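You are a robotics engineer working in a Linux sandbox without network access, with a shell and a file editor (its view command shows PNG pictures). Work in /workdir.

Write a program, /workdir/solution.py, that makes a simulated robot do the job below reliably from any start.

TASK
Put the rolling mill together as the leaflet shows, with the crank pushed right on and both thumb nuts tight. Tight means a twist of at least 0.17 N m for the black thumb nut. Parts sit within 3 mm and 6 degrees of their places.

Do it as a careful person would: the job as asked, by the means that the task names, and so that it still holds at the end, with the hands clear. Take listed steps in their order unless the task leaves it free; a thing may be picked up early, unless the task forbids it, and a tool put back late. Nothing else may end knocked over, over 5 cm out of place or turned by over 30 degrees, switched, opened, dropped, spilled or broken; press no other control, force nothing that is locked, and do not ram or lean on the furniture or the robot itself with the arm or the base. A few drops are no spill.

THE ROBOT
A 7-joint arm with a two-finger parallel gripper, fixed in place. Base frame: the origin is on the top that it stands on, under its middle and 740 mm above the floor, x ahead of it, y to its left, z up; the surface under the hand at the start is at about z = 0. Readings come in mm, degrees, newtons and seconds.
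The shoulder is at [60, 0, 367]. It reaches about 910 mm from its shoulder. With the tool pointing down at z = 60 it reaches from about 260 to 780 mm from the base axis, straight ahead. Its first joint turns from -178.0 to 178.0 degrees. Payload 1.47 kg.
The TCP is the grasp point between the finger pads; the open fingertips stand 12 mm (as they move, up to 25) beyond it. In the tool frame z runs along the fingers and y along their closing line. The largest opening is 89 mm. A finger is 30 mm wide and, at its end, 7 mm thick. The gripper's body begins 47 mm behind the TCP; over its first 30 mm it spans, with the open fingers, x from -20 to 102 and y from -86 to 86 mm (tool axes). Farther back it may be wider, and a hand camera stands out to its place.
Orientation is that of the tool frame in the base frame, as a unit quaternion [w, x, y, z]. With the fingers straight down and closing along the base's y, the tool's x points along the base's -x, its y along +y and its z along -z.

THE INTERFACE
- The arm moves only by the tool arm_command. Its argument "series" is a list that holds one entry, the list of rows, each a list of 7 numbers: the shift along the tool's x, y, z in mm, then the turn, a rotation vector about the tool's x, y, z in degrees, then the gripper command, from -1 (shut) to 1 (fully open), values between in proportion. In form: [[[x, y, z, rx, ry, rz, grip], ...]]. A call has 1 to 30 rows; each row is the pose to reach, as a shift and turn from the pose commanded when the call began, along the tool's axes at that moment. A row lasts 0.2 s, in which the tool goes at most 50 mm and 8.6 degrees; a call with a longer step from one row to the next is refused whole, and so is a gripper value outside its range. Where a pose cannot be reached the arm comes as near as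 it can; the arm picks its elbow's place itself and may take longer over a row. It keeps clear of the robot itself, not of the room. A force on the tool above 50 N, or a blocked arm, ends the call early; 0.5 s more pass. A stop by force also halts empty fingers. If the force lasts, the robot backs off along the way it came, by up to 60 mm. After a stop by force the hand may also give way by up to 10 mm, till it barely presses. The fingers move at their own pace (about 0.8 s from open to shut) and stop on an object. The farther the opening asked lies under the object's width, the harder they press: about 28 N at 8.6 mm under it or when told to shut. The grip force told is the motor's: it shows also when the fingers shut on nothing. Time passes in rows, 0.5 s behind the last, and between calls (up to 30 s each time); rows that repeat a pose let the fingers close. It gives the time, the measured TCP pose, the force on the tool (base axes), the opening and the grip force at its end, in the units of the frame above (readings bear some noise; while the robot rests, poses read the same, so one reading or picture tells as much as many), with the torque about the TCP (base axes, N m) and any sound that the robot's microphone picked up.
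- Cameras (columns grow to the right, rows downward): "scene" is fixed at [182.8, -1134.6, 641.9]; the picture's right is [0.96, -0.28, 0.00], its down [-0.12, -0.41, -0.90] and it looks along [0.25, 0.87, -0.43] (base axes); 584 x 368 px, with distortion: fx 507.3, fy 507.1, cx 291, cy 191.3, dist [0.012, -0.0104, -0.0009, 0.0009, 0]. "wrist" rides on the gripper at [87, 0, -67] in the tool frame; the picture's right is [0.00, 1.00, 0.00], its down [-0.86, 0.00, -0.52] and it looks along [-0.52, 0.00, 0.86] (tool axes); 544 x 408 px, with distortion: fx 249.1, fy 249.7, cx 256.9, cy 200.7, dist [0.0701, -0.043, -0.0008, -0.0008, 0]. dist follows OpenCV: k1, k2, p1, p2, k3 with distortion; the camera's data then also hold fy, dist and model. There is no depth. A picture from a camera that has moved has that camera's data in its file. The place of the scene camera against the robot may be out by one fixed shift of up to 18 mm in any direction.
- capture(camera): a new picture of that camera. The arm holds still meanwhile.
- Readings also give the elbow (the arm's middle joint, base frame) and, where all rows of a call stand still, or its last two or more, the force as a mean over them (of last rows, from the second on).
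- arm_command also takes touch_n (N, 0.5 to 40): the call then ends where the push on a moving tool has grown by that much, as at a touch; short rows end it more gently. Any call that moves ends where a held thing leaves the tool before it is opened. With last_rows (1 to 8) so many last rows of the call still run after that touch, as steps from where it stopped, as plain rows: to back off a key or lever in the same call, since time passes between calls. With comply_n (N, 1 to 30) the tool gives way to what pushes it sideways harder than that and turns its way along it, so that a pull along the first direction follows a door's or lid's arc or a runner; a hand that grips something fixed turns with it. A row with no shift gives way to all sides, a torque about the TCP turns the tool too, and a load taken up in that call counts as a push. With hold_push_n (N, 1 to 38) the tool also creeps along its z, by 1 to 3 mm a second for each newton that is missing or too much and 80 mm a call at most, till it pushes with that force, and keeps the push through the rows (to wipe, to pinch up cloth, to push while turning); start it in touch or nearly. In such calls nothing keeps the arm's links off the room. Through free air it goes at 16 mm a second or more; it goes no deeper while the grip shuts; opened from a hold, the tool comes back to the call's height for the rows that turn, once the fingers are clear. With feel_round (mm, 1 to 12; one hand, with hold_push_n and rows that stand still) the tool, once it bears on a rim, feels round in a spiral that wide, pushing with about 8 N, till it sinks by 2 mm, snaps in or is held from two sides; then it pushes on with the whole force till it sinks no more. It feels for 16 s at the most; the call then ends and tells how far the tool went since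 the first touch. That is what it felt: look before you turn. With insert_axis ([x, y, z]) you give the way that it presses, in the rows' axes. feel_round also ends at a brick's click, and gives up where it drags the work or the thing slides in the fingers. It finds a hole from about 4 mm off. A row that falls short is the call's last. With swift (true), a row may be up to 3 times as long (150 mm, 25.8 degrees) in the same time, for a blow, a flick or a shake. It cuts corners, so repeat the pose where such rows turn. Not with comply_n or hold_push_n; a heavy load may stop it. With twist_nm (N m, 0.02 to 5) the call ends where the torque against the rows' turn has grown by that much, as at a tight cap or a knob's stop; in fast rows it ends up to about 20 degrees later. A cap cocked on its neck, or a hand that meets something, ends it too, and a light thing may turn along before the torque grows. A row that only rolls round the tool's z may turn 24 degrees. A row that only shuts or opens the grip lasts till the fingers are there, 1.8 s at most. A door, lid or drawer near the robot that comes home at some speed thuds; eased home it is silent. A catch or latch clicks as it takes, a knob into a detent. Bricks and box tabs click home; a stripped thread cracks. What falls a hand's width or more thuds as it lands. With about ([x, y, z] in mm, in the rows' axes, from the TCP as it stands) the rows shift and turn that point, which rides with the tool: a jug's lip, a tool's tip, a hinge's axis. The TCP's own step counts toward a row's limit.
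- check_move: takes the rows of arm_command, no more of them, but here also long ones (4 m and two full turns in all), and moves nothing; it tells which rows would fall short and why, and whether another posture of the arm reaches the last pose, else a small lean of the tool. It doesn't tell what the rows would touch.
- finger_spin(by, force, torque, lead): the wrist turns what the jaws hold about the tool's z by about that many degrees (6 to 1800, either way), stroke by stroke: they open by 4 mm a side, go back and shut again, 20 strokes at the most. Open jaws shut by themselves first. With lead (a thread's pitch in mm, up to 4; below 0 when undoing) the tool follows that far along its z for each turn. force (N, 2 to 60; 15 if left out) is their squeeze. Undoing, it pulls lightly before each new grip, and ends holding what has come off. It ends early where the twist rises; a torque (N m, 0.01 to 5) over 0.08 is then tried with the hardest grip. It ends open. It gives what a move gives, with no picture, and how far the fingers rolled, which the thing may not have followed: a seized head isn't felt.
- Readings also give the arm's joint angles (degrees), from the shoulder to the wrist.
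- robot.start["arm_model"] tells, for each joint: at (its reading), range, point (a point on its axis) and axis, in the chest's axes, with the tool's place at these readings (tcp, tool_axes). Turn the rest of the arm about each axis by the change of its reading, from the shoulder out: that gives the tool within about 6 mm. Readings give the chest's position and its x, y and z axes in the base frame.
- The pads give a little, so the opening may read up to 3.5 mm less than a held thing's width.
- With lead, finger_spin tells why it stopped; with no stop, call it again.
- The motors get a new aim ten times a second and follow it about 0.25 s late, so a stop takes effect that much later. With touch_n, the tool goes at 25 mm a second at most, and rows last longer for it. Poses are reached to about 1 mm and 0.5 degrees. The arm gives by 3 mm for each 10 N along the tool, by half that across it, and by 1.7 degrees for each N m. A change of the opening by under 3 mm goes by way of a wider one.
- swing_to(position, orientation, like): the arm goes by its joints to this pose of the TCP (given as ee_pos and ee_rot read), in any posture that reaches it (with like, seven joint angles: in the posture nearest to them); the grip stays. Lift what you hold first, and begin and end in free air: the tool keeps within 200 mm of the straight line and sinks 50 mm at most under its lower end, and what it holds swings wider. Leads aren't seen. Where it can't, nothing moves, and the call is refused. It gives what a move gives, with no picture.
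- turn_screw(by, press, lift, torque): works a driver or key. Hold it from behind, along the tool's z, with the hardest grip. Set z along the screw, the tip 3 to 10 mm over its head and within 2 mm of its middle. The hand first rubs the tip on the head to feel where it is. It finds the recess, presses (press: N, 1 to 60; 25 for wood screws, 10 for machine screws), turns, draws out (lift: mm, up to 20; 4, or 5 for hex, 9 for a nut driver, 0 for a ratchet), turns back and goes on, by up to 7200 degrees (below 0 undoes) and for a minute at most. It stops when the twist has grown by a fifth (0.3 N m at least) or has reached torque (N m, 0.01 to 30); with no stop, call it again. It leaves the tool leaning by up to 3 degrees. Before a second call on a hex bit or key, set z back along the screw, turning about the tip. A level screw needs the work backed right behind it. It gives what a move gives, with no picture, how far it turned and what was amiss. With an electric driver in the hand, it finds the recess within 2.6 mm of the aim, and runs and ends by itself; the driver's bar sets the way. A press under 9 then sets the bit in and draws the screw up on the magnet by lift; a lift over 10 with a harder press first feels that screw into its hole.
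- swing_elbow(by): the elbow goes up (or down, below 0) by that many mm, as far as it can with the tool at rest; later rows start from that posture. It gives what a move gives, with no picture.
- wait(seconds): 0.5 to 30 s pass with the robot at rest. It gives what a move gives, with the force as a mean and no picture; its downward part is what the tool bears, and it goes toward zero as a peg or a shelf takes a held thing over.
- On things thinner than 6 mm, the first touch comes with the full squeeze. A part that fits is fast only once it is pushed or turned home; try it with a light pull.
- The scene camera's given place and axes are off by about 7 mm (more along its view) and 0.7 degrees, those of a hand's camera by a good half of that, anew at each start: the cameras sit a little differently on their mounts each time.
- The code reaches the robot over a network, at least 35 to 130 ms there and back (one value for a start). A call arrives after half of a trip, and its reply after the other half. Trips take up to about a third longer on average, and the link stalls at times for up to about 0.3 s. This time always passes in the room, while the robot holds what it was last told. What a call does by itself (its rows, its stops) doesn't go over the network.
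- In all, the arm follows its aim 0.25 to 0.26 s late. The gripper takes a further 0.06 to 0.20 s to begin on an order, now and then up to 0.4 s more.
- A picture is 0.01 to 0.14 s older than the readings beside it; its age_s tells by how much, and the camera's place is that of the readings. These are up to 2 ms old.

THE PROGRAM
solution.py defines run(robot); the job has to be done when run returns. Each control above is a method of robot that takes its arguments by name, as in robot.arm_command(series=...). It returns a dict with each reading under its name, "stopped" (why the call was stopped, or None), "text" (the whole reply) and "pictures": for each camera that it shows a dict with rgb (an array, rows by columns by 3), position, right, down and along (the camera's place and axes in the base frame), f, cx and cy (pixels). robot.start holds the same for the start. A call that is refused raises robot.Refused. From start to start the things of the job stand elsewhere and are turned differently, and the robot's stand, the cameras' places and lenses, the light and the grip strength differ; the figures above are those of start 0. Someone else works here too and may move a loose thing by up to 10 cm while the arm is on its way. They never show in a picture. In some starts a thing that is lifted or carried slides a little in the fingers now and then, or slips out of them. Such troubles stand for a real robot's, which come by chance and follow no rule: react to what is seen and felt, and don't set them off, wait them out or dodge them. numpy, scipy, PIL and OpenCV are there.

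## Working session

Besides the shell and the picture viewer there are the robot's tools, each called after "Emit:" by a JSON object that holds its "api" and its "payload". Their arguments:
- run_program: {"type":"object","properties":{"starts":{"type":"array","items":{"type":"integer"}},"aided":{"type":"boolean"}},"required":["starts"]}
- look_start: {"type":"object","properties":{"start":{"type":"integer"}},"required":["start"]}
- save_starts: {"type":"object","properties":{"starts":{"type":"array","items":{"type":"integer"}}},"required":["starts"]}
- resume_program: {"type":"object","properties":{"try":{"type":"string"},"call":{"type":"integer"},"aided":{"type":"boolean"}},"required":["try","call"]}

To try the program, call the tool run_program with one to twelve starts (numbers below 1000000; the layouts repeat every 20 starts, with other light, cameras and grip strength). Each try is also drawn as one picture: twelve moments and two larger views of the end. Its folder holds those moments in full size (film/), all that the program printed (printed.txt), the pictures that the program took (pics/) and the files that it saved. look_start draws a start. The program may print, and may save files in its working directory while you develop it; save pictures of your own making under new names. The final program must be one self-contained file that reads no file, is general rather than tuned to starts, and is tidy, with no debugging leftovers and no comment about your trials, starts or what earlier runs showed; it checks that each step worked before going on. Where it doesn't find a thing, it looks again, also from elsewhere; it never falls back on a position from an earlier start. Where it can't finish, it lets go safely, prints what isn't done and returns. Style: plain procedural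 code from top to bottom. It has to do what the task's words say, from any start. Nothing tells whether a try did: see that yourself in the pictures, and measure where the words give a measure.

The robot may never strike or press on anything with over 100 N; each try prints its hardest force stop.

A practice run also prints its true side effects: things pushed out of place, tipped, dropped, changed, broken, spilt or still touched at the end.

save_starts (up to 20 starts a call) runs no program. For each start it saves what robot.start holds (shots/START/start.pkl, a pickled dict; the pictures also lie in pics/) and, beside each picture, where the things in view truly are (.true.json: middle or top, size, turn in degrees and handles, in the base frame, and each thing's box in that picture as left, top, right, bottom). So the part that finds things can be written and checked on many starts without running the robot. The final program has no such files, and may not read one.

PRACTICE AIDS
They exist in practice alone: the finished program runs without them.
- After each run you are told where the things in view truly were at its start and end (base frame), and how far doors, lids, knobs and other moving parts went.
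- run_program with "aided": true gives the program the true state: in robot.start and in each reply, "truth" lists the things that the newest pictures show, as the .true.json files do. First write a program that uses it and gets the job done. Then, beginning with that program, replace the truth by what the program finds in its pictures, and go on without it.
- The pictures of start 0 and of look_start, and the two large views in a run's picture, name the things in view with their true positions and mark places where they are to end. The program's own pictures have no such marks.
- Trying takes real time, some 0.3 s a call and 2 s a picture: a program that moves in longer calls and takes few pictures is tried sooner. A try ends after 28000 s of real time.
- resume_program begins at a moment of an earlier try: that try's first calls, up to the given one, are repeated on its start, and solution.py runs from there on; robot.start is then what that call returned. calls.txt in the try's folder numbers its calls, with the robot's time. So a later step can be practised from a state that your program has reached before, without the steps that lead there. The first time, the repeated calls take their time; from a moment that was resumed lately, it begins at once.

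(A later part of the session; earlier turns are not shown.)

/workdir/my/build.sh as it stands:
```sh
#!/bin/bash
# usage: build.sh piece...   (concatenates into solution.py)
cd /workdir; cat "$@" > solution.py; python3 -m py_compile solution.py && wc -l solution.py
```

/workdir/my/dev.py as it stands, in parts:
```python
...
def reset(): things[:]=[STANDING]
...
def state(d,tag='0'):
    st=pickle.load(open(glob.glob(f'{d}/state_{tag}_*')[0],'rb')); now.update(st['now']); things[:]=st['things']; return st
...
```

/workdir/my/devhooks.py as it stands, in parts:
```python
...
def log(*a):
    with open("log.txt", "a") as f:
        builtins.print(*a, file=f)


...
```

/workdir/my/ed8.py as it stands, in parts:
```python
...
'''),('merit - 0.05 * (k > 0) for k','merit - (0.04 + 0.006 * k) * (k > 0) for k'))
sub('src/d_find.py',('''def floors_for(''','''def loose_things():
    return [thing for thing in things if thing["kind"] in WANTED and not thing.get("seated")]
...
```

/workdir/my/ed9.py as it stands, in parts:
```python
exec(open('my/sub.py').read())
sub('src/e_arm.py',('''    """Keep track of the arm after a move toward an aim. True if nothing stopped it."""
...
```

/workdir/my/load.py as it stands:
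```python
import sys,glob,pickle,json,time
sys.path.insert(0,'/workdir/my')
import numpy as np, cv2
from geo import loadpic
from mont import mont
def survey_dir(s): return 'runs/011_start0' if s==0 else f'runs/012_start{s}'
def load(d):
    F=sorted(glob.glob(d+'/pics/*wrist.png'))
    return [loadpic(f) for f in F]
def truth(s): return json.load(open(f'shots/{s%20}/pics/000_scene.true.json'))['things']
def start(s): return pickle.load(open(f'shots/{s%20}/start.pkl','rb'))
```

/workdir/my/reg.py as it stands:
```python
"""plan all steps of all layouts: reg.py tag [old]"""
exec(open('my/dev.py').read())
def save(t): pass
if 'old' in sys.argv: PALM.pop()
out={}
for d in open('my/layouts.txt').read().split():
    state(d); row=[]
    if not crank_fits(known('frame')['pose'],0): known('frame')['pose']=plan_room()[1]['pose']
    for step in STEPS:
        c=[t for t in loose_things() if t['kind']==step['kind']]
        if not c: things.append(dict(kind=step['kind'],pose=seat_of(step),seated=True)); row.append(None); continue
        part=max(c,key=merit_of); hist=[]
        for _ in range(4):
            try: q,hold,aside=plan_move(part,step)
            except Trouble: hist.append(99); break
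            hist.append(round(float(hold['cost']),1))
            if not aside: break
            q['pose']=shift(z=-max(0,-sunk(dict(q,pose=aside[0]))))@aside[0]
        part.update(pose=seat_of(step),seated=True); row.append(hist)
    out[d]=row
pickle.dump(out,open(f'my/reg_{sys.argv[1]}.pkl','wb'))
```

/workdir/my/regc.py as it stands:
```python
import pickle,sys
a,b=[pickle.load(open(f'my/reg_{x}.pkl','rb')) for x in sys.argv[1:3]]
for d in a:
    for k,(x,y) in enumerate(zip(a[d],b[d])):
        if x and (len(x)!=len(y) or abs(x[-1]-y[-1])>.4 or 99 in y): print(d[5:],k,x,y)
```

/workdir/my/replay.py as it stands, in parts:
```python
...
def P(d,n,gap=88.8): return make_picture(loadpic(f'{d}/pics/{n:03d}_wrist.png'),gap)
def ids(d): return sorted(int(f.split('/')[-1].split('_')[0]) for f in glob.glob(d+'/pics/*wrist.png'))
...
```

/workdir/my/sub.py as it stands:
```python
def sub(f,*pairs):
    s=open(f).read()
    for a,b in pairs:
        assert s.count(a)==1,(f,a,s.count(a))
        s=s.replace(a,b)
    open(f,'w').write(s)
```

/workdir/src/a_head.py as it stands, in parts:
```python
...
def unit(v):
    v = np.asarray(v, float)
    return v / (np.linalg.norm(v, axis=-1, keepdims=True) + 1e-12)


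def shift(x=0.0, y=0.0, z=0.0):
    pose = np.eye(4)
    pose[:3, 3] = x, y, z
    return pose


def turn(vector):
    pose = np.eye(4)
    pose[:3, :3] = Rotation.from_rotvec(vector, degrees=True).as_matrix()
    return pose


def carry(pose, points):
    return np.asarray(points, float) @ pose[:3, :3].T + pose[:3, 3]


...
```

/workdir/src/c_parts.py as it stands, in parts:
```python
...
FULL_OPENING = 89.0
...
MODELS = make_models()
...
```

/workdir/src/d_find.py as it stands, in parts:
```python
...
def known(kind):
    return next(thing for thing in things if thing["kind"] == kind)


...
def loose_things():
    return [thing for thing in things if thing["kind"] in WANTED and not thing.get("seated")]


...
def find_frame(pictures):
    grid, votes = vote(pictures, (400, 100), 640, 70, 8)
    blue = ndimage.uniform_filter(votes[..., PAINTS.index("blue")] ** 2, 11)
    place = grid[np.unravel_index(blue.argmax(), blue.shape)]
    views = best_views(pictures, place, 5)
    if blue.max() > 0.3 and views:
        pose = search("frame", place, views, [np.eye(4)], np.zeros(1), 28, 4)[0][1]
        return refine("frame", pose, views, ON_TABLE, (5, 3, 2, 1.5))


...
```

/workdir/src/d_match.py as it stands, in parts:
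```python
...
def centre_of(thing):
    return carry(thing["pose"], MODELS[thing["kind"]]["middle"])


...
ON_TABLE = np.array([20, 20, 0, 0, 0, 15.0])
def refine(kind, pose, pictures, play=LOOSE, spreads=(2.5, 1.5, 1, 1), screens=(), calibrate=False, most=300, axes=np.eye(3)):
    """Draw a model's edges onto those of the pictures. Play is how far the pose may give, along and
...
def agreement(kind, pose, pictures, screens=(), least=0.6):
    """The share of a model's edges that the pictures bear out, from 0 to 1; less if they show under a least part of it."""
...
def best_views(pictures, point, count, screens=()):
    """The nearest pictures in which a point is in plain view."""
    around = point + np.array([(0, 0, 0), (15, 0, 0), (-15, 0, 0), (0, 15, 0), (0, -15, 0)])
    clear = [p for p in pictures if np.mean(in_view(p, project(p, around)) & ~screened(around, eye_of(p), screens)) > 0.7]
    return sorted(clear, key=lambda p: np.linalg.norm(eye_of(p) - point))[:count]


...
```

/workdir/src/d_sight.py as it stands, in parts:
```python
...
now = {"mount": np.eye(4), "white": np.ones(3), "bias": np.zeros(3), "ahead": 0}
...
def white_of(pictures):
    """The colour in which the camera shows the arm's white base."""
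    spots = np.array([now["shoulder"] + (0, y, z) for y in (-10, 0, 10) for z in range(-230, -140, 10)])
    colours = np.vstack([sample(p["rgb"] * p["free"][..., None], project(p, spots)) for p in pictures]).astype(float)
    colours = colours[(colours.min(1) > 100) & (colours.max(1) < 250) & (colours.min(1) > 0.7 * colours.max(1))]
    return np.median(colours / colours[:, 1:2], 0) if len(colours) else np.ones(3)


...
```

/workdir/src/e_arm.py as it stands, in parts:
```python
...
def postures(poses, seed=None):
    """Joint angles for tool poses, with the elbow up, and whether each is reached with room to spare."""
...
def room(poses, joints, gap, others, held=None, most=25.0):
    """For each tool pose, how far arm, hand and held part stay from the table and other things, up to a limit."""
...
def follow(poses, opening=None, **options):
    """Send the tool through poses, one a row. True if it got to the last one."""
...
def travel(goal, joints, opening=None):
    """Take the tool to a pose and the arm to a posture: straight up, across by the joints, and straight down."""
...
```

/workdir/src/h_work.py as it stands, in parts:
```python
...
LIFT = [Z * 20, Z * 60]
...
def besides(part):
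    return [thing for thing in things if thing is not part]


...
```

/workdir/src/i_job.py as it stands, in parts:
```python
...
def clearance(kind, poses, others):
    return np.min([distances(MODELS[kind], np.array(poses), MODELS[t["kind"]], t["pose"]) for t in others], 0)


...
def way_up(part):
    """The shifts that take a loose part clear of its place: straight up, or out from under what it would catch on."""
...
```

View /workdir/my/t.png

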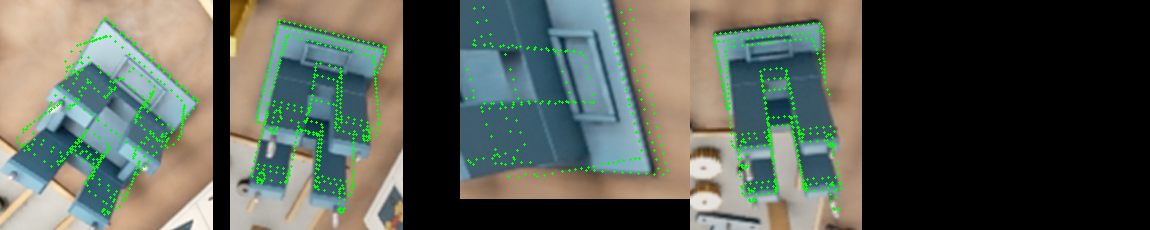

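```bash
cd /workdir; export OMP_NUM_THREADS=1 OPENBLAS_NUM_THREADS=1; python3 - <<'E'
exec(open('my/sub.py').read())
sub('src/d_find.py',
('''np.zeros(1), 28, 4)[0][1]
        return refine("frame", pose, views, ON_TABLE, (5, 3, 2, 1.5))
''','''np.zeros(1), 48, 4)[0][1]
        starts = [pose, pose @ turn(Z * 180), pose @ shift(-29) @ turn(Z * 180)]
        poses = [refine("frame", start, views, ON_TABLE, (5, 3, 2, 1.5)) for start in starts]
        return max(poses, key=lambda pose: agreement("frame", pose, views))
'''))
E
cat > my/rframe.py <<'E'
exec(open('my/replay.py').read())
out=[]
for d in sorted(glob.glob('runs/04[2345]_*')+glob.glob('runs/03[678]_*')):
    now['ahead']=0; now['mount']=np.eye(4); reset()
    V=[P(d,n) for n in ids(d)[1:9]]; now['white']=white_of(V[:1])
    pose=find_frame(V)
    if pose is None: out.append(d[-3:]+':none'); continue
    c=carry(pose,MODELS['frame']['middle']); W=best_views(V,c,8)
    p2=refine('frame',pose,W,ON_TABLE,(4,3,2,1.5),calibrate=True)
    out.append(f"{d[-3:]}:{agreement('frame',p2,W):.2f}")
print(*out)
E
time python3 my/rframe.py
cat >> my/devhooks.py <<'E'


_pick, _print, _dropped, _stuck = pick, print, set(), []
_rng = np.random.default_rng(int(os.getcwd().split("start")[-1]) if "start" in os.getcwd() else 0)


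def print(*a):
    _print(*a)
    _stuck.append(str(a[0]))
    if len(_stuck) >= 5 and all("no way to grasp" in s for s in _stuck[-5:]):
        builtins.print("Not done (dev cut):", _stuck[-1])
        raise SystemExit


def pick(part, hold):
    _pick(part, hold)
    if not os.path.exists("/workdir/my/stress.txt"):
        return
    key = sum(bool(t.get("seated")) for t in things)
    if key in _dropped or _rng.random() > (0.25 if part["kind"] in ("bearing", "pressure block") else 0.5 if key < 13 else 0.8):
        return
    _dropped.add(key)
    if _rng.random() < 0.45:
        log("  STRESS low", now["tool"][:3, 3].round())
        follow([now["aim"]], min(now["gap"] + 14, FULL_OPENING))
    else:
        way = (centre_of(known("frame")) - now["aim"][:3, 3]) * (1, 1, 0)
        pose = shift(*way * _rng.uniform(0.1, 0.8) + Z * _rng.uniform(60, 130)) @ now["aim"]
        for _ in range(8):
            joints = postures([pose])[0][0]
            if room([pose, shift(*unit(way) * 60) @ pose], None, now["gap"] + 14, things, part).min() > 15:
                break
            pose = shift(z=25) @ pose
        travel(pose, joints)
        log("  STRESS high", now["tool"][:3, 3].round())
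        follow([shift(*unit(way) * 15 * k) @ now["aim"] for k in (1, 2, 3, 4)], min(now["gap"] + 14, FULL_OPENING))
E
touch my/stress.txt my/nospin; ls my/resume.txt my/fake.json 2>&1; my/build.sh $(cat my/pieces) my/devhooks.py; python3 my/reg.py c 2>&1 | tail -3; python3 my/regc.py b c | tail -20
```

```text
ls: cannot access 'my/resume.txt': No such file or directory
ls: cannot access 'my/fake.json': No such file or directory
2185 solution.py
030_start64 4 [39.7, 13.7, 0.8] [0.2, 42.4, 13.9, 1.5]
Traceback (most recent call last):
  File "/workdir/my/rframe.py", line 5, in <module>
    V=[P(d,n) for n in ids(d)[1:9]]; now['white']=white_of(V[:1])
                                                  ~~~~~~~~^^^^^^^
  File "<string>", line 53, in white_of
    return _nx.concatenate(arrs, 0, dtype=dtype, casting=casting)
           ~~~~~~~~~~~~~~~^^^^^^^^^^^^^^^^^^^^^^^^^^^^^^^^^^^^^^^
ValueError: need at least one array to concatenate

real	0m0.628s
user	0m0.549s
sys	0m0.071s
```

```bash
cd /workdir; export OMP_NUM_THREADS=1 OPENBLAS_NUM_THREADS=1; for d in runs/03[678]_* runs/04[2345]_*; do echo -n "$(ls $d/pics 2>/dev/null | wc -l) "; done; echo; sed -i "s/    now\['ahead'\]=0;/    if len(ids(d))<9: continue\n    now['ahead']=0;/" my/rframe.py; time python3 my/rframe.py; cat > my/r5.py <<'E'
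exec(open('my/dev.py').read())
def save(t): pass
state('runs/030_start64'); print([(t['kind'],centre_of(t).round().tolist()) for t in loose_things() if t['kind'] in('handle','crank','gear','plate')])
for t in loose_things(): 
    w=way_up(t)
    if w is not LIFT: print(t['kind'],centre_of(t).round(),[x.round().tolist() for x in w],[(o['kind'],clearance(t['kind'],[shift(z=u)@t['pose'] for u in range(0,71,10)],[o]).round().tolist()) for o in besides(t) if clearance(t['kind'],[shift(z=u)@t['pose'] for u in range(20,71,10)],[o]).min()<5])
E
python3 my/r5.py; cat my/regc.py; tail -5 my/devhooks.py | cut -c1-100
```

```text
0 0 0 0 0 0 0 0 0 0 0 0 0 0 0 0 0 0 0 0 0 0 0 214 200 180 192 208 274 232 262 270 242 226 194 218 278 226 270 258 264 216 220 210 226 216 240 320 212 410 210 304 186 216 260 
141:0.80 142:0.72 144:0.78 146:0.81 148:0.68 149:0.76 151:0.71 152:0.64 140:0.81 145:0.78 150:0.82 153:0.80 154:0.75 155:0.73 156:0.79 158:0.69 160:0.78 161:0.71 162:0.67 163:0.75 164:0.71 165:0.80 166:0.80 167:0.77 168:0.67 169:0.79 170:0.80 171:0.80 172:0.80 173:0.76 174:0.71 175:0.76
[('plate', [600.0, 239.0, 28.0]), ('gear', [662.0, 146.0, 21.0]), ('gear', [722.0, 206.0, 21.0]), ('crank', [646.0, 357.0, 36.0]), ('handle', [483.0, 165.0, 12.0])]
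guard [ 361. -352.   54.] [[11.0, -10.0, 6.0], [34.0, -29.0, 21.0], [34.0, -29.0, 60.0]] [('bearing', [-1.0, -2.0, -2.0, -0.0, 10.0, 20.0, 25.0, 25.0])]
bearing [ 358. -356.   15.] [[-11.0, 10.0, 6.0], [-34.0, 29.0, 21.0], [-34.0, 29.0, 60.0]] [('guard', [-1.0, -1.0, -1.0, -1.0, -1.0, -1.0, -1.0, -1.0])]
import pickle,sys
a,b=[pickle.load(open(f'my/reg_{x}.pkl','rb')) for x in sys.argv[1:3]]
for d in a:
    for k,(x,y) in enumerate(zip(a[d],b[d])):
        if x and (len(x)!=len(y) or abs(x[-1]-y[-1])>.4 or 99 in y): print(d[5:],k,x,y)
                break
            pose = shift(z=25) @ pose
        travel(pose, joints)
        log("  STRESS high", now["tool"][:3, 3].round())
        follow([shift(*unit(way) * 15 * k) @ now["aim"] for k in (1, 2, 3, 4)], min(now["gap"] + 14,
real	0m32.400s
user	0m31.740s
sys	0m0.456s
```

Emit:
{"api": "run_program", "payload": {"starts": [176,178,179,180,190,192,188,183]}}

```text
start 176: the program ran to its end; ended at 884 s after 527 calls; force stops 0; side effects: none; picture: runs/046_start176/film.png
truly, at the start (base frame, mm): rolling mill frame middle [488.0, -32.0, 74.0], turned 147.0 degrees; bronze bearing block middle [605.0, -85.0, 16.0], turned 57.0 degrees; bronze bearing block middle [274.0, -435.0, 16.0], turned -138.0 degrees; bronze bearing block middle [282.0, -397.0, 12.0], turned 30.0 degrees; bronze bearing block middle [668.0, -64.0, 16.0], turned 32.0 degrees; long shaft roller middle [249.0, -119.0, 28.0], turned 45.0 degrees; steel pressure block middle [304.0, -20.0, 14.0], turned 77.0 degrees; grooved roller middle [285.0, -175.0, 28.0], turned 45.0 degrees; steel pressure block middle [453.0, -274.0, 11.0], turned -8.0 degrees; yellow gear guard middle [155.0, -224.0, 14.0], turned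 59.0 degrees; mill top plate middle [562.0, 153.0, 28.0], turned -76.0 degrees; brass adjusting gear middle [661.0, 74.0, 21.0], turned 45.0 degrees; brass adjusting gear middle [721.0, 134.0, 21.0], turned 45.0 degrees; red adjusting handle middle [790.0, 16.0, 26.0], turned 176.0 degrees; rolling mill crank middle [715.0, 291.0, 37.0], turned 115.0 degrees; black thumb nut middle [720.0, -48.0, 8.0], turned 106.0 degrees
truly, at the end (base frame, mm): rolling mill frame middle [488.0, -32.0, 74.0], turned 147.0 degrees; bronze bearing block middle [509.0, -45.0, 66.0], turned 147.0 degrees; bronze bearing block middle [442.0, -2.0, 66.0], turned -33.0 degrees; bronze bearing block middle [509.0, -46.0, 97.0], turned -33.0 degrees; long shaft roller middle [469.0, -20.0, 66.0], turned 147.0 degrees; steel pressure block middle [317.0, -5.0, 14.0], turned 74.0 degrees; grooved roller middle [292.0, -159.0, 28.0], turned 42.0 degrees; steel pressure block middle [458.0, -271.0, 10.0], turned -19.0 degrees; yellow gear guard middle [159.0, -214.0, 13.0], turned 56.0 degrees; mill top plate middle [562.0, 153.0, 28.0], turned -76.0 degrees; brass adjusting gear middle [661.0, 74.0, 21.0], turned 45.0 degrees; brass adjusting gear middle [721.0, 134.0, 21.0], turned 45.0 degrees; red adjusting handle middle [790.0, 16.0, 26.0], turned 176.0 degrees; rolling mill crank middle [715.0, 291.0, 37.0], turned 115.0 degrees; black thumb nut middle [720.0, -48.0, 8.0], turned 106.0 degrees; black thumb nut middle [765.0, 76.0, 16.0], turned 45.0 degrees
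Not done: bearing, grooved roller, pressure block, pressure block, guard, plate, nut, nut, gear, gear, handle, crank (the bearing couldn't be fitted)

start 178: the simulator could not run this start; take another

start 179: the program ran to its end; ended at 1441 s after 807 calls; force stops 0; side effects: mill gear1 was dropped, not set down; mill bearing3 was dropped, not set down; mill winder was dropped, not set down; mill gear0 was dropped, not set down; picture: runs/046_start179/film.png
truly, at the start (base frame, mm): rolling mill frame middle [509.0, 25.0, 74.0], turned 59.0 degrees; bronze bearing block middle [215.0, -229.0, 24.0], turned -23.0 degrees; bronze bearing block middle [361.0, 17.0, 12.0], turned 53.0 degrees; bronze bearing block middle [623.0, -57.0, 16.0], turned -160.0 degrees; bronze bearing block middle [564.0, -120.0, 16.0], turned -45.0 degrees; long shaft roller middle [232.0, -70.0, 28.0], turned 42.0 degrees; steel pressure block middle [406.0, -187.0, 14.0], turned -169.0 degrees; grooved roller middle [265.0, -128.0, 28.0], turned 42.0 degrees; steel pressure block middle [436.0, 138.0, 6.0], turned -151.0 degrees; yellow gear guard middle [525.0, -186.0, 54.0], turned 167.0 degrees; mill top plate middle [572.0, 251.0, 28.0], turned 46.0 degrees; brass adjusting gear middle [673.0, 156.0, 21.0], turned 45.0 degrees; brass adjusting gear middle [733.0, 217.0, 21.0], turned 45.0 degrees; red adjusting handle middle [855.0, 279.0, 34.0], turned -46.0 degrees; rolling mill crank middle [608.0, 410.0, 23.0], turned -93.0 degrees; black thumb nut middle [651.0, 51.0, 8.0], turned -173.0 degrees
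truly, at the end (base frame, mm): rolling mill frame middle [509.0, 25.0, 74.0], turned 59.0 degrees; long shaft roller middle [521.0, 44.0, 66.0], turned 59.0 degrees; steel pressure block middle [496.0, 3.0, 118.0], turned 58.0 degrees; yellow gear guard middle [484.0, -16.0, 66.0], turned 58.0 degrees; mill top plate middle [518.0, 38.0, 138.0], turned 59.0 degrees; brass adjusting gear middle [498.0, 3.0, 141.0], turned -76.0 degrees; brass adjusting gear middle [539.0, 73.0, 141.0], turned -1.0 degrees; red adjusting handle middle [518.0, 37.0, 162.0], turned 59.0 degrees; rolling mill crank middle [556.0, 103.0, 47.0], turned 59.0 degrees; black thumb nut middle [503.0, 92.0, 149.0], turned -171.0 degrees; black thumb nut middle [530.0, -18.0, 149.0], turned 156.0 degrees; rolling mill leaflet middle [303.0, 244.0, 133.0], turned 44.0 degrees

start 180: the program ran to its end; ended at 1084 s after 573 calls; force stops 0; side effects: mill nut0 is still touched; picture: runs/046_start180/film.png
truly, at the start (base frame, mm): rolling mill frame middle [527.0, 38.0, 74.0], turned 48.0 degrees; bronze bearing block middle [308.0, -263.0, 24.0], turned -111.0 degrees; bronze bearing block middle [267.0, -351.0, 16.0], turned -9.0 degrees; bronze bearing block middle [424.0, 161.0, 16.0], turned -18.0 degrees; bronze bearing block middle [425.0, -71.0, 24.0], turned -41.0 degrees; long shaft roller middle [243.0, -50.0, 28.0], turned 46.0 degrees; steel pressure block middle [381.0, -180.0, 14.0], turned -39.0 degrees; grooved roller middle [280.0, -105.0, 28.0], turned 46.0 degrees; steel pressure block middle [336.0, 26.0, 14.0], turned 155.0 degrees; yellow gear guard middle [412.0, 77.0, 9.0], turned -15.0 degrees; mill top plate middle [525.0, 234.0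, 26.0], turned 135.0 degrees; brass adjusting gear middle [646.0, 136.0, 21.0], turned 45.0 degrees; brass adjusting gear middle [706.0, 196.0, 21.0], turned 45.0 degrees; red adjusting handle middle [763.0, 405.0, 12.0], turned 142.0 degrees; rolling mill crank middle [768.0, 258.0, 37.0], turned 21.0 degrees; black thumb nut middle [638.0, -5.0, 8.0], turned -97.0 degrees
truly, at the end (base frame, mm): rolling mill frame middle [527.0, 38.0, 74.0], turned 48.0 degrees; bronze bearing block middle [564.0, 80.0, 66.0], turned -132.0 degrees; bronze bearing block middle [563.0, 80.0, 97.0], turned -132.0 degrees; bronze bearing block middle [510.0, 21.0, 97.0], turned -132.0 degrees; bronze bearing block middle [510.0, 20.0, 66.0], turned -132.0 degrees; long shaft roller middle [542.0, 57.0, 66.0], turned 48.0 degrees; steel pressure block middle [563.0, 80.0, 118.0], turned 48.0 degrees; grooved roller middle [533.0, 47.0, 97.0], turned 48.0 degrees; steel pressure block middle [510.0, 20.0, 118.0], turned 48.0 degrees; yellow gear guard middle [494.0, 3.0, 66.0], turned 48.0 degrees; mill top plate middle [537.0, 50.0, 138.0], turned -132.0 degrees; brass adjusting gear middle [646.0, 136.0, 21.0], turned 45.0 degrees; brass adjusting gear middle [706.0, 196.0, 21.0], turned 45.0 degrees; red adjusting handle middle [763.0, 405.0, 12.0], turned 142.0 degrees; rolling mill crank middle [768.0, 258.0, 37.0], turned 21.0 degrees; black thumb nut middle [539.0, -5.0, 169.0], turned -169.0 degrees
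Not done: nut, gear, gear, handle, crank (the nut couldn't be fitted)

start 190: the program ran to its end; ended at 2173 s after 1176 calls; force stops 0; side effects: mill nut0 on the floor; picture: runs/046_start190/film.png
truly, at the start (base frame, mm): rolling mill frame middle [442.0, 138.0, 74.0], turned -142.0 degrees; bronze bearing block middle [445.0, -178.0, 19.0], turned 175.0 degrees; bronze bearing block middle [268.0, 80.0, 24.0], turned -22.0 degrees; bronze bearing block middle [610.0, 70.0, 16.0], turned -131.0 degrees; bronze bearing block middle [508.0, 54.0, 16.0], turned 151.0 degrees; long shaft roller middle [219.0, -30.0, 28.0], turned 45.0 degrees; steel pressure block middle [325.0, 4.0, 14.0], turned -3.0 degrees; grooved roller middle [255.0, -86.0, 28.0], turned 45.0 degrees; steel pressure block middle [444.0, -15.0, 6.0], turned -179.0 degrees; yellow gear guard middle [254.0, -254.0, 62.0], turned -56.0 degrees; mill top plate middle [562.0, 287.0, 28.0], turned 43.0 degrees; brass adjusting gear middle [620.0, 191.0, 21.0], turned 43.0 degrees; brass adjusting gear middle [682.0, 249.0, 21.0], turned 43.0 degrees; red adjusting handle middle [763.0, 320.0, 34.0], turned 75.0 degrees; rolling mill crank middle [665.0, 363.0, 37.0], turned 171.0 degrees; black thumb nut middle [674.0, 67.0, 12.0], turned -142.0 degrees
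truly, at the end (base frame, mm): rolling mill frame middle [442.0, 138.0, 74.0], turned -142.0 degrees; bronze bearing block middle [399.0, 103.0, 97.0], turned -142.0 degrees; bronze bearing block middle [462.0, 154.0, 97.0], turned 38.0 degrees; bronze bearing block middle [463.0, 153.0, 66.0], turned -142.0 degrees; bronze bearing block middle [399.0, 103.0, 66.0], turned 38.0 degrees; long shaft roller middle [424.0, 123.0, 66.0], turned -142.0 degrees; steel pressure block middle [400.0, 103.0, 118.0], turned -142.0 degrees; grooved roller middle [435.0, 132.0, 97.0], turned -142.0 degrees; steel pressure block middle [462.0, 154.0, 118.0], turned -142.0 degrees; yellow gear guard middle [480.0, 168.0, 66.0], turned -141.0 degrees; mill top plate middle [431.0, 129.0, 138.0], turned 38.0 degrees; brass adjusting gear middle [620.0, 191.0, 21.0], turned 43.0 degrees; brass adjusting gear middle [682.0, 249.0, 21.0], turned 43.0 degrees; red adjusting handle middle [701.0, 318.0, 34.0], turned 75.0 degrees; rolling mill crank middle [665.0, 363.0, 37.0], turned 171.0 degrees; black thumb nut middle [424.0, 72.0, 149.0], turned -85.0 degrees
Not done: nut, gear, gear, handle, crank (the nut couldn't be fitted)

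start 192: the program ran to its end; ended at 1383 s after 788 calls; force stops 0; side effects: mill bridge was dropped, not set down; mill tee was dropped, not set down; mill guard was dropped, not set down; mill winder was dropped, not set down; picture: runs/046_start192/film.png
truly, at the start (base frame, mm): rolling mill frame middle [256.0, 412.0, 74.0], turned 84.0 degrees; bronze bearing block middle [440.0, 142.0, 24.0], turned -5.0 degrees; bronze bearing block middle [489.0, 213.0, 20.0], turned 103.0 degrees; bronze bearing block middle [434.0, 323.0, 16.0], turned 11.0 degrees; bronze bearing block middle [201.0, 296.0, 16.0], turned -52.0 degrees; long shaft roller middle [226.0, 133.0, 28.0], turned 90.0 degrees; steel pressure block middle [376.0, 108.0, 14.0], turned 159.0 degrees; grooved roller middle [291.0, 119.0, 28.0], turned 90.0 degrees; steel pressure block middle [507.0, 24.0, 6.0], turned -11.0 degrees; yellow gear guard middle [368.0, -78.0, 54.0], turned 171.0 degrees; mill top plate middle [416.0, 478.0, 16.0], turned 86.0 degrees; brass adjusting gear middle [360.0, 575.0, 21.0], turned 88.0 degrees; brass adjusting gear middle [363.0, 660.0, 21.0], turned 88.0 degrees; red adjusting handle middle [483.0, 629.0, 26.0], turned -28.0 degrees; rolling mill crank middle [272.0, 788.0, 37.0], turned 84.0 degrees; black thumb nut middle [300.0, 541.0, 16.0], turned 72.0 degrees
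truly, at the end (base frame, mm): rolling mill frame middle [256.0, 412.0, 74.0], turned 84.0 degrees; bronze bearing block middle [262.0, 466.0, 97.0], turned 84.0 degrees; bronze bearing block middle [262.0, 466.0, 66.0], turned -96.0 degrees; long shaft roller middle [258.0, 435.0, 66.0], turned 84.0 degrees; steel pressure block middle [254.0, 387.0, 118.0], turned 83.0 degrees; grooved roller middle [257.0, 421.0, 97.0], turned 84.0 degrees; steel pressure block middle [262.0, 466.0, 118.0], turned -95.0 degrees; yellow gear guard middle [251.0, 365.0, 66.0], turned 84.0 degrees; mill top plate middle [257.0, 426.0, 138.0], turned 84.0 degrees; brass adjusting gear middle [253.0, 386.0, 141.0], turned 72.0 degrees; brass adjusting gear middle [262.0, 466.0, 141.0], turned 114.0 degrees; red adjusting handle middle [258.0, 426.0, 162.0], turned 83.0 degrees; rolling mill crank middle [265.0, 502.0, 47.0], turned 84.0 degrees; black thumb nut middle [293.0, 382.0, 149.0], turned 114.0 degrees; black thumb nut middle [222.0, 471.0, 149.0], turned 17.0 degrees; rolling mill leaflet middle [14.0, 448.0, 133.0], turned 96.0 degrees

start 188: the program ran to its end; ended at 644 s after 387 calls; force stops 0; side effects: none; picture: runs/046_start188/film.png
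truly, at the start (base frame, mm): rolling mill frame middle [408.0, 129.0, 74.0], turned -154.0 degrees; bronze bearing block middle [318.0, -208.0, 24.0], turned 144.0 degrees; bronze bearing block middle [355.0, -174.0, 24.0], turned -47.0 degrees; bronze bearing block middle [415.0, -220.0, 16.0], turned -124.0 degrees; bronze bearing block middle [249.0, -180.0, 24.0], turned 46.0 degrees; long shaft roller middle [219.0, -30.0, 28.0], turned 45.0 degrees; steel pressure block middle [466.0, -144.0, 11.0], turned -104.0 degrees; grooved roller middle [255.0, -86.0, 28.0], turned 45.0 degrees; steel pressure block middle [250.0, -253.0, 14.0], turned -127.0 degrees; yellow gear guard middle [591.0, 87.0, 54.0], turned -139.0 degrees; mill top plate middle [523.0, -33.0, 12.0], turned -91.0 degrees; brass adjusting gear middle [622.0, 182.0, 21.0], turned 45.0 degrees; brass adjusting gear middle [681.0, 243.0, 21.0], turned 45.0 degrees; red adjusting handle middle [801.0, 260.0, 34.0], turned -117.0 degrees; rolling mill crank middle [746.0, 353.0, 37.0], turned -17.0 degrees; black thumb nut middle [736.0, 94.0, 8.0], turned 169.0 degrees
truly, at the end (base frame, mm): rolling mill frame middle [408.0, 129.0, 74.0], turned -154.0 degrees; bronze bearing block middle [359.0, 105.0, 97.0], turned -154.0 degrees; bronze bearing block middle [358.0, 105.0, 66.0], turned -154.0 degrees; bronze bearing block middle [431.0, 140.0, 97.0], turned -154.0 degrees; bronze bearing block middle [431.0, 140.0, 66.0], turned 26.0 degrees; long shaft roller middle [388.0, 120.0, 66.0], turned -154.0 degrees; steel pressure block middle [467.0, -144.0, 11.0], turned -104.0 degrees; grooved roller middle [371.0, 187.0, 43.0], turned 130.0 degrees; steel pressure block middle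 [250.0, -253.0, 14.0], turned -127.0 degrees; yellow gear guard middle [591.0, 87.0, 54.0], turned -139.0 degrees; mill top plate middle [523.0, -33.0, 12.0], turned -91.0 degrees; brass adjusting gear middle [622.0, 182.0, 21.0], turned 45.0 degrees; brass adjusting gear middle [681.0, 243.0, 21.0], turned 45.0 degrees; red adjusting handle middle [801.0, 260.0, 34.0], turned -117.0 degrees; rolling mill crank middle [746.0, 353.0, 37.0], turned -17.0 degrees; black thumb nut middle [736.0, 94.0, 8.0], turned 169.0 degrees
Not done: grooved roller, pressure block, pressure block, guard, plate, nut, nut, gear, gear, handle, crank (the grooved roller couldn't be fitted)

start 183: the program ran to its end; ended at 1277 s after 720 calls; force stops 0; side effects: none; picture: runs/046_start183/film.png
truly, at the start (base frame, mm): rolling mill frame middle [513.0, 50.0, 74.0], turned 52.0 degrees; bronze bearing block middle [400.0, -374.0, 16.0], turned 31.0 degrees; bronze bearing block middle [339.0, -322.0, 24.0], turned -152.0 degrees; bronze bearing block middle [302.0, -255.0, 24.0], turned -158.0 degrees; bronze bearing block middle [512.0, -195.0, 24.0], turned -2.0 degrees; long shaft roller middle [289.0, -101.0, 28.0], turned 45.0 degrees; steel pressure block middle [478.0, -265.0, 12.0], turned -78.0 degrees; grooved roller middle [325.0, -157.0, 28.0], turned 45.0 degrees; steel pressure block middle [301.0, -396.0, 6.0], turned 117.0 degrees; yellow gear guard middle [542.0, -93.0, 54.0], turned -121.0 degrees; mill top plate middle [824.0, 271.0, 20.0], turned -153.0 degrees; brass adjusting gear middle [697.0, 110.0, 21.0], turned 45.0 degrees; brass adjusting gear middle [757.0, 170.0, 21.0], turned 45.0 degrees; red adjusting handle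 middle [652.0, -16.0, 26.0], turned 50.0 degrees; rolling mill crank middle [697.0, 424.0, 23.0], turned -73.0 degrees; black thumb nut middle [670.0, 46.0, 8.0], turned 125.0 degrees
truly, at the end (base frame, mm): rolling mill frame middle [513.0, 50.0, 74.0], turned 52.0 degrees; bronze bearing block middle [546.0, 93.0, 97.0], turned 52.0 degrees; bronze bearing block middle [546.0, 93.0, 66.0], turned -128.0 degrees; long shaft roller middle [527.0, 68.0, 66.0], turned 52.0 degrees; steel pressure block middle [547.0, 93.0, 118.0], turned -128.0 degrees; grooved roller middle [519.0, 58.0, 97.0], turned 52.0 degrees; yellow gear guard middle [485.0, 13.0, 66.0], turned 52.0 degrees; mill top plate middle [523.0, 62.0, 138.0], turned -127.0 degrees; brass adjusting gear middle [500.0, 31.0, 141.0], turned 68.0 degrees; brass adjusting gear middle [548.0, 95.0, 141.0], turned 8.0 degrees; red adjusting handle middle [524.0, 63.0, 162.0], turned 53.0 degrees; rolling mill crank middle [570.0, 122.0, 47.0], turned 52.0 degrees; black thumb nut middle [530.0, 6.0, 149.0], turned 70.0 degrees; black thumb nut middle [515.0, 118.0, 149.0], turned 89.0 degrees; rolling mill leaflet middle [343.0, 218.0, 133.0], turned 50.0 degrees
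```

```bash
cd /workdir; for d in runs/046_*; do echo "$d drops $(grep -c STRESS $d/log.txt) | $(grep '^!!' $d/log.txt | grep -v slipped | sort | uniq -c | tr -s ' ' | tr '\n' ';' | cut -c1-420)"; done; echo; awk '/STRESS/{n++} {a[NR]=$0} END{}' /dev/null; grep -n "STRESS" runs/046_start176/log.txt; sed -n "$(grep -n STRESS runs/046_start176/log.txt | tail -1 | cut -d: -f1),\$p" runs/046_start176/log.txt | grep -v "tray \|SWUNG" | cut -c1-190 | head -42
```

```text
runs/046_start176 drops 2 |  1 !! Not done: bearing, grooved roller, pressure block, pressure block, guard, plate, nut, nut, gear, gear, handle, crank (the bearing couldn't be fitted); 1 !! bearing: it doesn't lie as it seemed to;
runs/046_start179 drops 8 |  1 !! gear: no way to grasp it; 1 !! nut: it has turned in the fingers;
runs/046_start180 drops 5 |  1 !! Not done: nut, gear, gear, handle, crank (the nut couldn't be fitted); 1 !! bearing: the grasp missed; 3 !! no place to put it down; 1 !! nut: it doesn't lie as it seemed to; 1 !! nut: it has turned in the fingers; 2 !! nut: it won't go in; 21 !! nut: no place to put it down;
runs/046_start183 drops 5 |  1 !! grooved roller: it doesn't lie as it seemed to;
runs/046_start188 drops 3 |  1 !! Not done: grooved roller, pressure block, pressure block, guard, plate, nut, nut, gear, gear, handle, crank (the grooved roller couldn't be fitted);
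runs/046_start190 drops 6 |  1 !! Not done: nut, gear, gear, handle, crank (the nut couldn't be fitted); 6 !! nut: it doesn't lie as it seemed to;
runs/046_start192 drops 8 | 

18:  STRESS high [540. -42. 213.]
48:  STRESS high [ 300. -110.  204.]
  STRESS high [ 300. -110.  204.]
!! long roller: it slipped in the fingers or out of them
  look 6 long roller [355. -86.  25.] [('guar', 0.89, [154.0, -225.0, 14.0], 90), ('', 0.7, [321.0, -87.0, 23.0], 20), ('bear', 0.32, [441.0, -6.0, 95.0], 173)]
   stale [('guard', [155.0, -225.0, 13.0]), ('pressure block', [452.0, -275.0, 11.0])]
  look 3 long roller [321. -87.  23.] [('', 0.72, [321.0, -87.0, 23.0], 17)]
 long roller aside=False cost 1.5 lean 13 call 149 t=293
  confirm flat=True merit 0.72 moved 1.1 [1.1 0.7] tilt 17
  grasp off [ 0.  -0.4  0.3] gap 29.6 of 30 force [-0.05 -0.07  0.36]
  closed 0.58 [-0.   0.1  0. ] 0.1
  grip 0.57 drop 0  
  frame merit 0.78 moved [0.  0.2] 0.0
   firm [0.  0.1] 0.0
  insert off [-0.4 -0.3  1.1] True force [-0.5  0.8  0.8] gap 29.6
  after merit 0.78 True
  sits [-0.4 -0.2 -1.1] 0.5
  sits [ 0. -0.  0.] 0.0
  look 3 bearing [ 282. -398.   12.] [('', 0.8, [282.0, -398.0, 12.0], 90)]
 bearing aside=True cost 8.4 lean 40 call 174 t=337
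  confirm flat=True merit 0.82 moved 0.6 [0.6 0.5] tilt 90
  grasp off [ 0.2 -0.6 -0.7] gap 34.0 of 34 force [0.1  0.06 0.1 ]
  closed 0.77 [-0.4  0.1 -0. ] 0.0
  grip 0.83 drop 0  
  put down short -0.5 True force [ 0.9 -0.2  0.3] tilt 0
 bearing aside=False cost 0.5 lean 0 call 192 t=369
  confirm flat=True merit 0.84 moved 1.0 [1.  0.3] tilt 0
  grasp off [-0.1  0.2 -0.4] gap 24.0 of 24 force [0.27 0.16 0.49]
  closed 0.78 [0.4 0.1 0. ] 0.0
  grip 0.74 drop 0  
  frame merit 0.77 moved [0.2 0.1] -0.1
   firm [0.1 0.1] -0.0
  insert off [-0.5 -0.1 -0.4] True force [0.4 0.4 1.3] gap 24.0
  after merit 0.85 True
  sits [-0.5 -0.1  0.1] 1.1
  sits [-0.  0.  0.] 0.0
  leads bearing [(0.19, [19.0, 223.0, 12.0], 0), (0.16, [243.0, 575.0, 12.0], 0), (0.13, [79.0, 471.0, 50.0], 0), (0.13, [59.0, 499.0, 12.0], 0)]
  look 3 bearing [ 19. 223.  12.] []
  look 3 bearing [243. 575.  12.] [('', 0.26, [208.0, 541.0, 14.0], 90), ('', 0.25, [290.0, 625.0, 15.0], 91)]
  look 3 bearing [ 79. 471.  50.] [('', 0.28, [89.0, 414.0, 23.0], 170)]
  look 3 bearing [ 59. 499.  12.] [('', 0.25, [88.0, 422.0, 22.0], 89)]
  leads bearing [(0.44, [175.0, 247.0, 12.0], 0), (0.39, [246.0, 589.0, 39.0], 88), (0.3, [315.0, 351.0, 12.0], 0), (0.29, [257.0, 599.0, 13.0], 90)]
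  look 3 bearing [175. 247.  12.] []
  look 3 bearing [246. 589.  39.] [('', 0.25, [283.0, 644.0, 25.0], 91), ('', 0.19, [299.0, 656.0, 14.0], 96)]
```

```bash
cd /workdir && ls && ls my src && wc -l src/* solution.py && cat my/stress.txt; ls runs | tail -20
```

```text
__pycache__
my
pics
runs
shots
solution.py
src
start0
my:
P5.pkl
P5b.pkl
ba.py
brief.sh
build.sh
c1.py
c170.pkl
c172.pkl
c2.py
c3.py
c4.py
c5.py
c6.py
cache_045_start168_1.pkl
cache_045_start170_1.pkl
cache_045_start172_1.pkl
col.sh
cturn.py
cturn2.py
d5.py
d6.py
d_frame.py
d_parts.py
dev.py
devhooks.py
e1.py
e2.py
e3.py
e4.py
e5.py
ed1.py
ed2.py
ed3.py
ed4.py
ed5.py
ed6.py
ed7.py
ed8.py
ed9.py
el.py
exp_crank.py
exp_leaf.py
final.py
final_038.py
final_044.py
fitdim.py
fixeasel.py
ft.py
ft2.py
g1.py
g2.py
g3.py
g4.py
geo.py
h1.py
h2.py
h3.py
h4.py
hturn.py
hturn2.py
i13.py
i13b.py
i13c.py
i13d.py
i13e.py
i_exp.py
jt.py
k1.py
k2.py
k3.py
k4.py
l1.py
last.py
layouts.txt
leaf.py
leaf2.py
lint.py
load.py
m_collect.py
m_exp.py
m_exp2.py
m_mech.py
m_survey.py
m_swing.py
mc.py
mc2.py
mc2_1.txt
mc2_2.txt
meas.py
mem.txt
mlib.py
mock.py
mont.py
mont0.png
mont1.png
mont2.png
nospin
notes.py
o1.txt
p1.py
p2.py
p3.pkl
p3.py
p4.py
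pieces
q.py
q2.py
q3.py
r1.py
r163.py
r168.py
r170.py
r170b.py
r172.py
r2.py
r3.py
r4.py
r5.py
reg.py
reg_a.pkl
reg_b.pkl
reg_c.pkl
regc.py
replay.py
res73.pkl
rframe.py
scene.py
show.py
sp.py
src_v1
stress.txt
sub.py
summ.py
summ2.py
t.png
t2.png
t3.png
t4.png
t_ik.py
tj.py
tr.py
v1.py
v2.py
v3.py
v4.py
v5.py
v6.py
v7.py
v9.py
w1.py
w10.py
w11.py
w2.py
w3.py
w4.py
w5.py
w6.py
w7.py
w8.py
w9.py
x1.py
y1.py
y2.py
y3.py
y4.py
y5.py
y6.py
y7.py

src:
a_head.py
b_solid.py
c_parts.py
d_find.py
d_match.py
d_sight.py
e_arm.py
f_look.py
g_plan.py
h_work.py
i_job.py
    63 src/a_head.py
   120 src/b_solid.py
   109 src/c_parts.py
   256 src/d_find.py
   200 src/d_match.py
    78 src/d_sight.py
   259 src/e_arm.py
    55 src/f_look.py
   158 src/g_plan.py
   265 src/h_work.py
   488 src/i_job.py
  2185 solution.py
  4236 total
044_start163
044_start164
044_start165
044_start166
044_start167
045_start168
045_start169
045_start170
045_start171
045_start172
045_start173
045_start174
045_start175
046_start176
046_start179
046_start180
046_start183
046_start188
046_start190
046_start192
```

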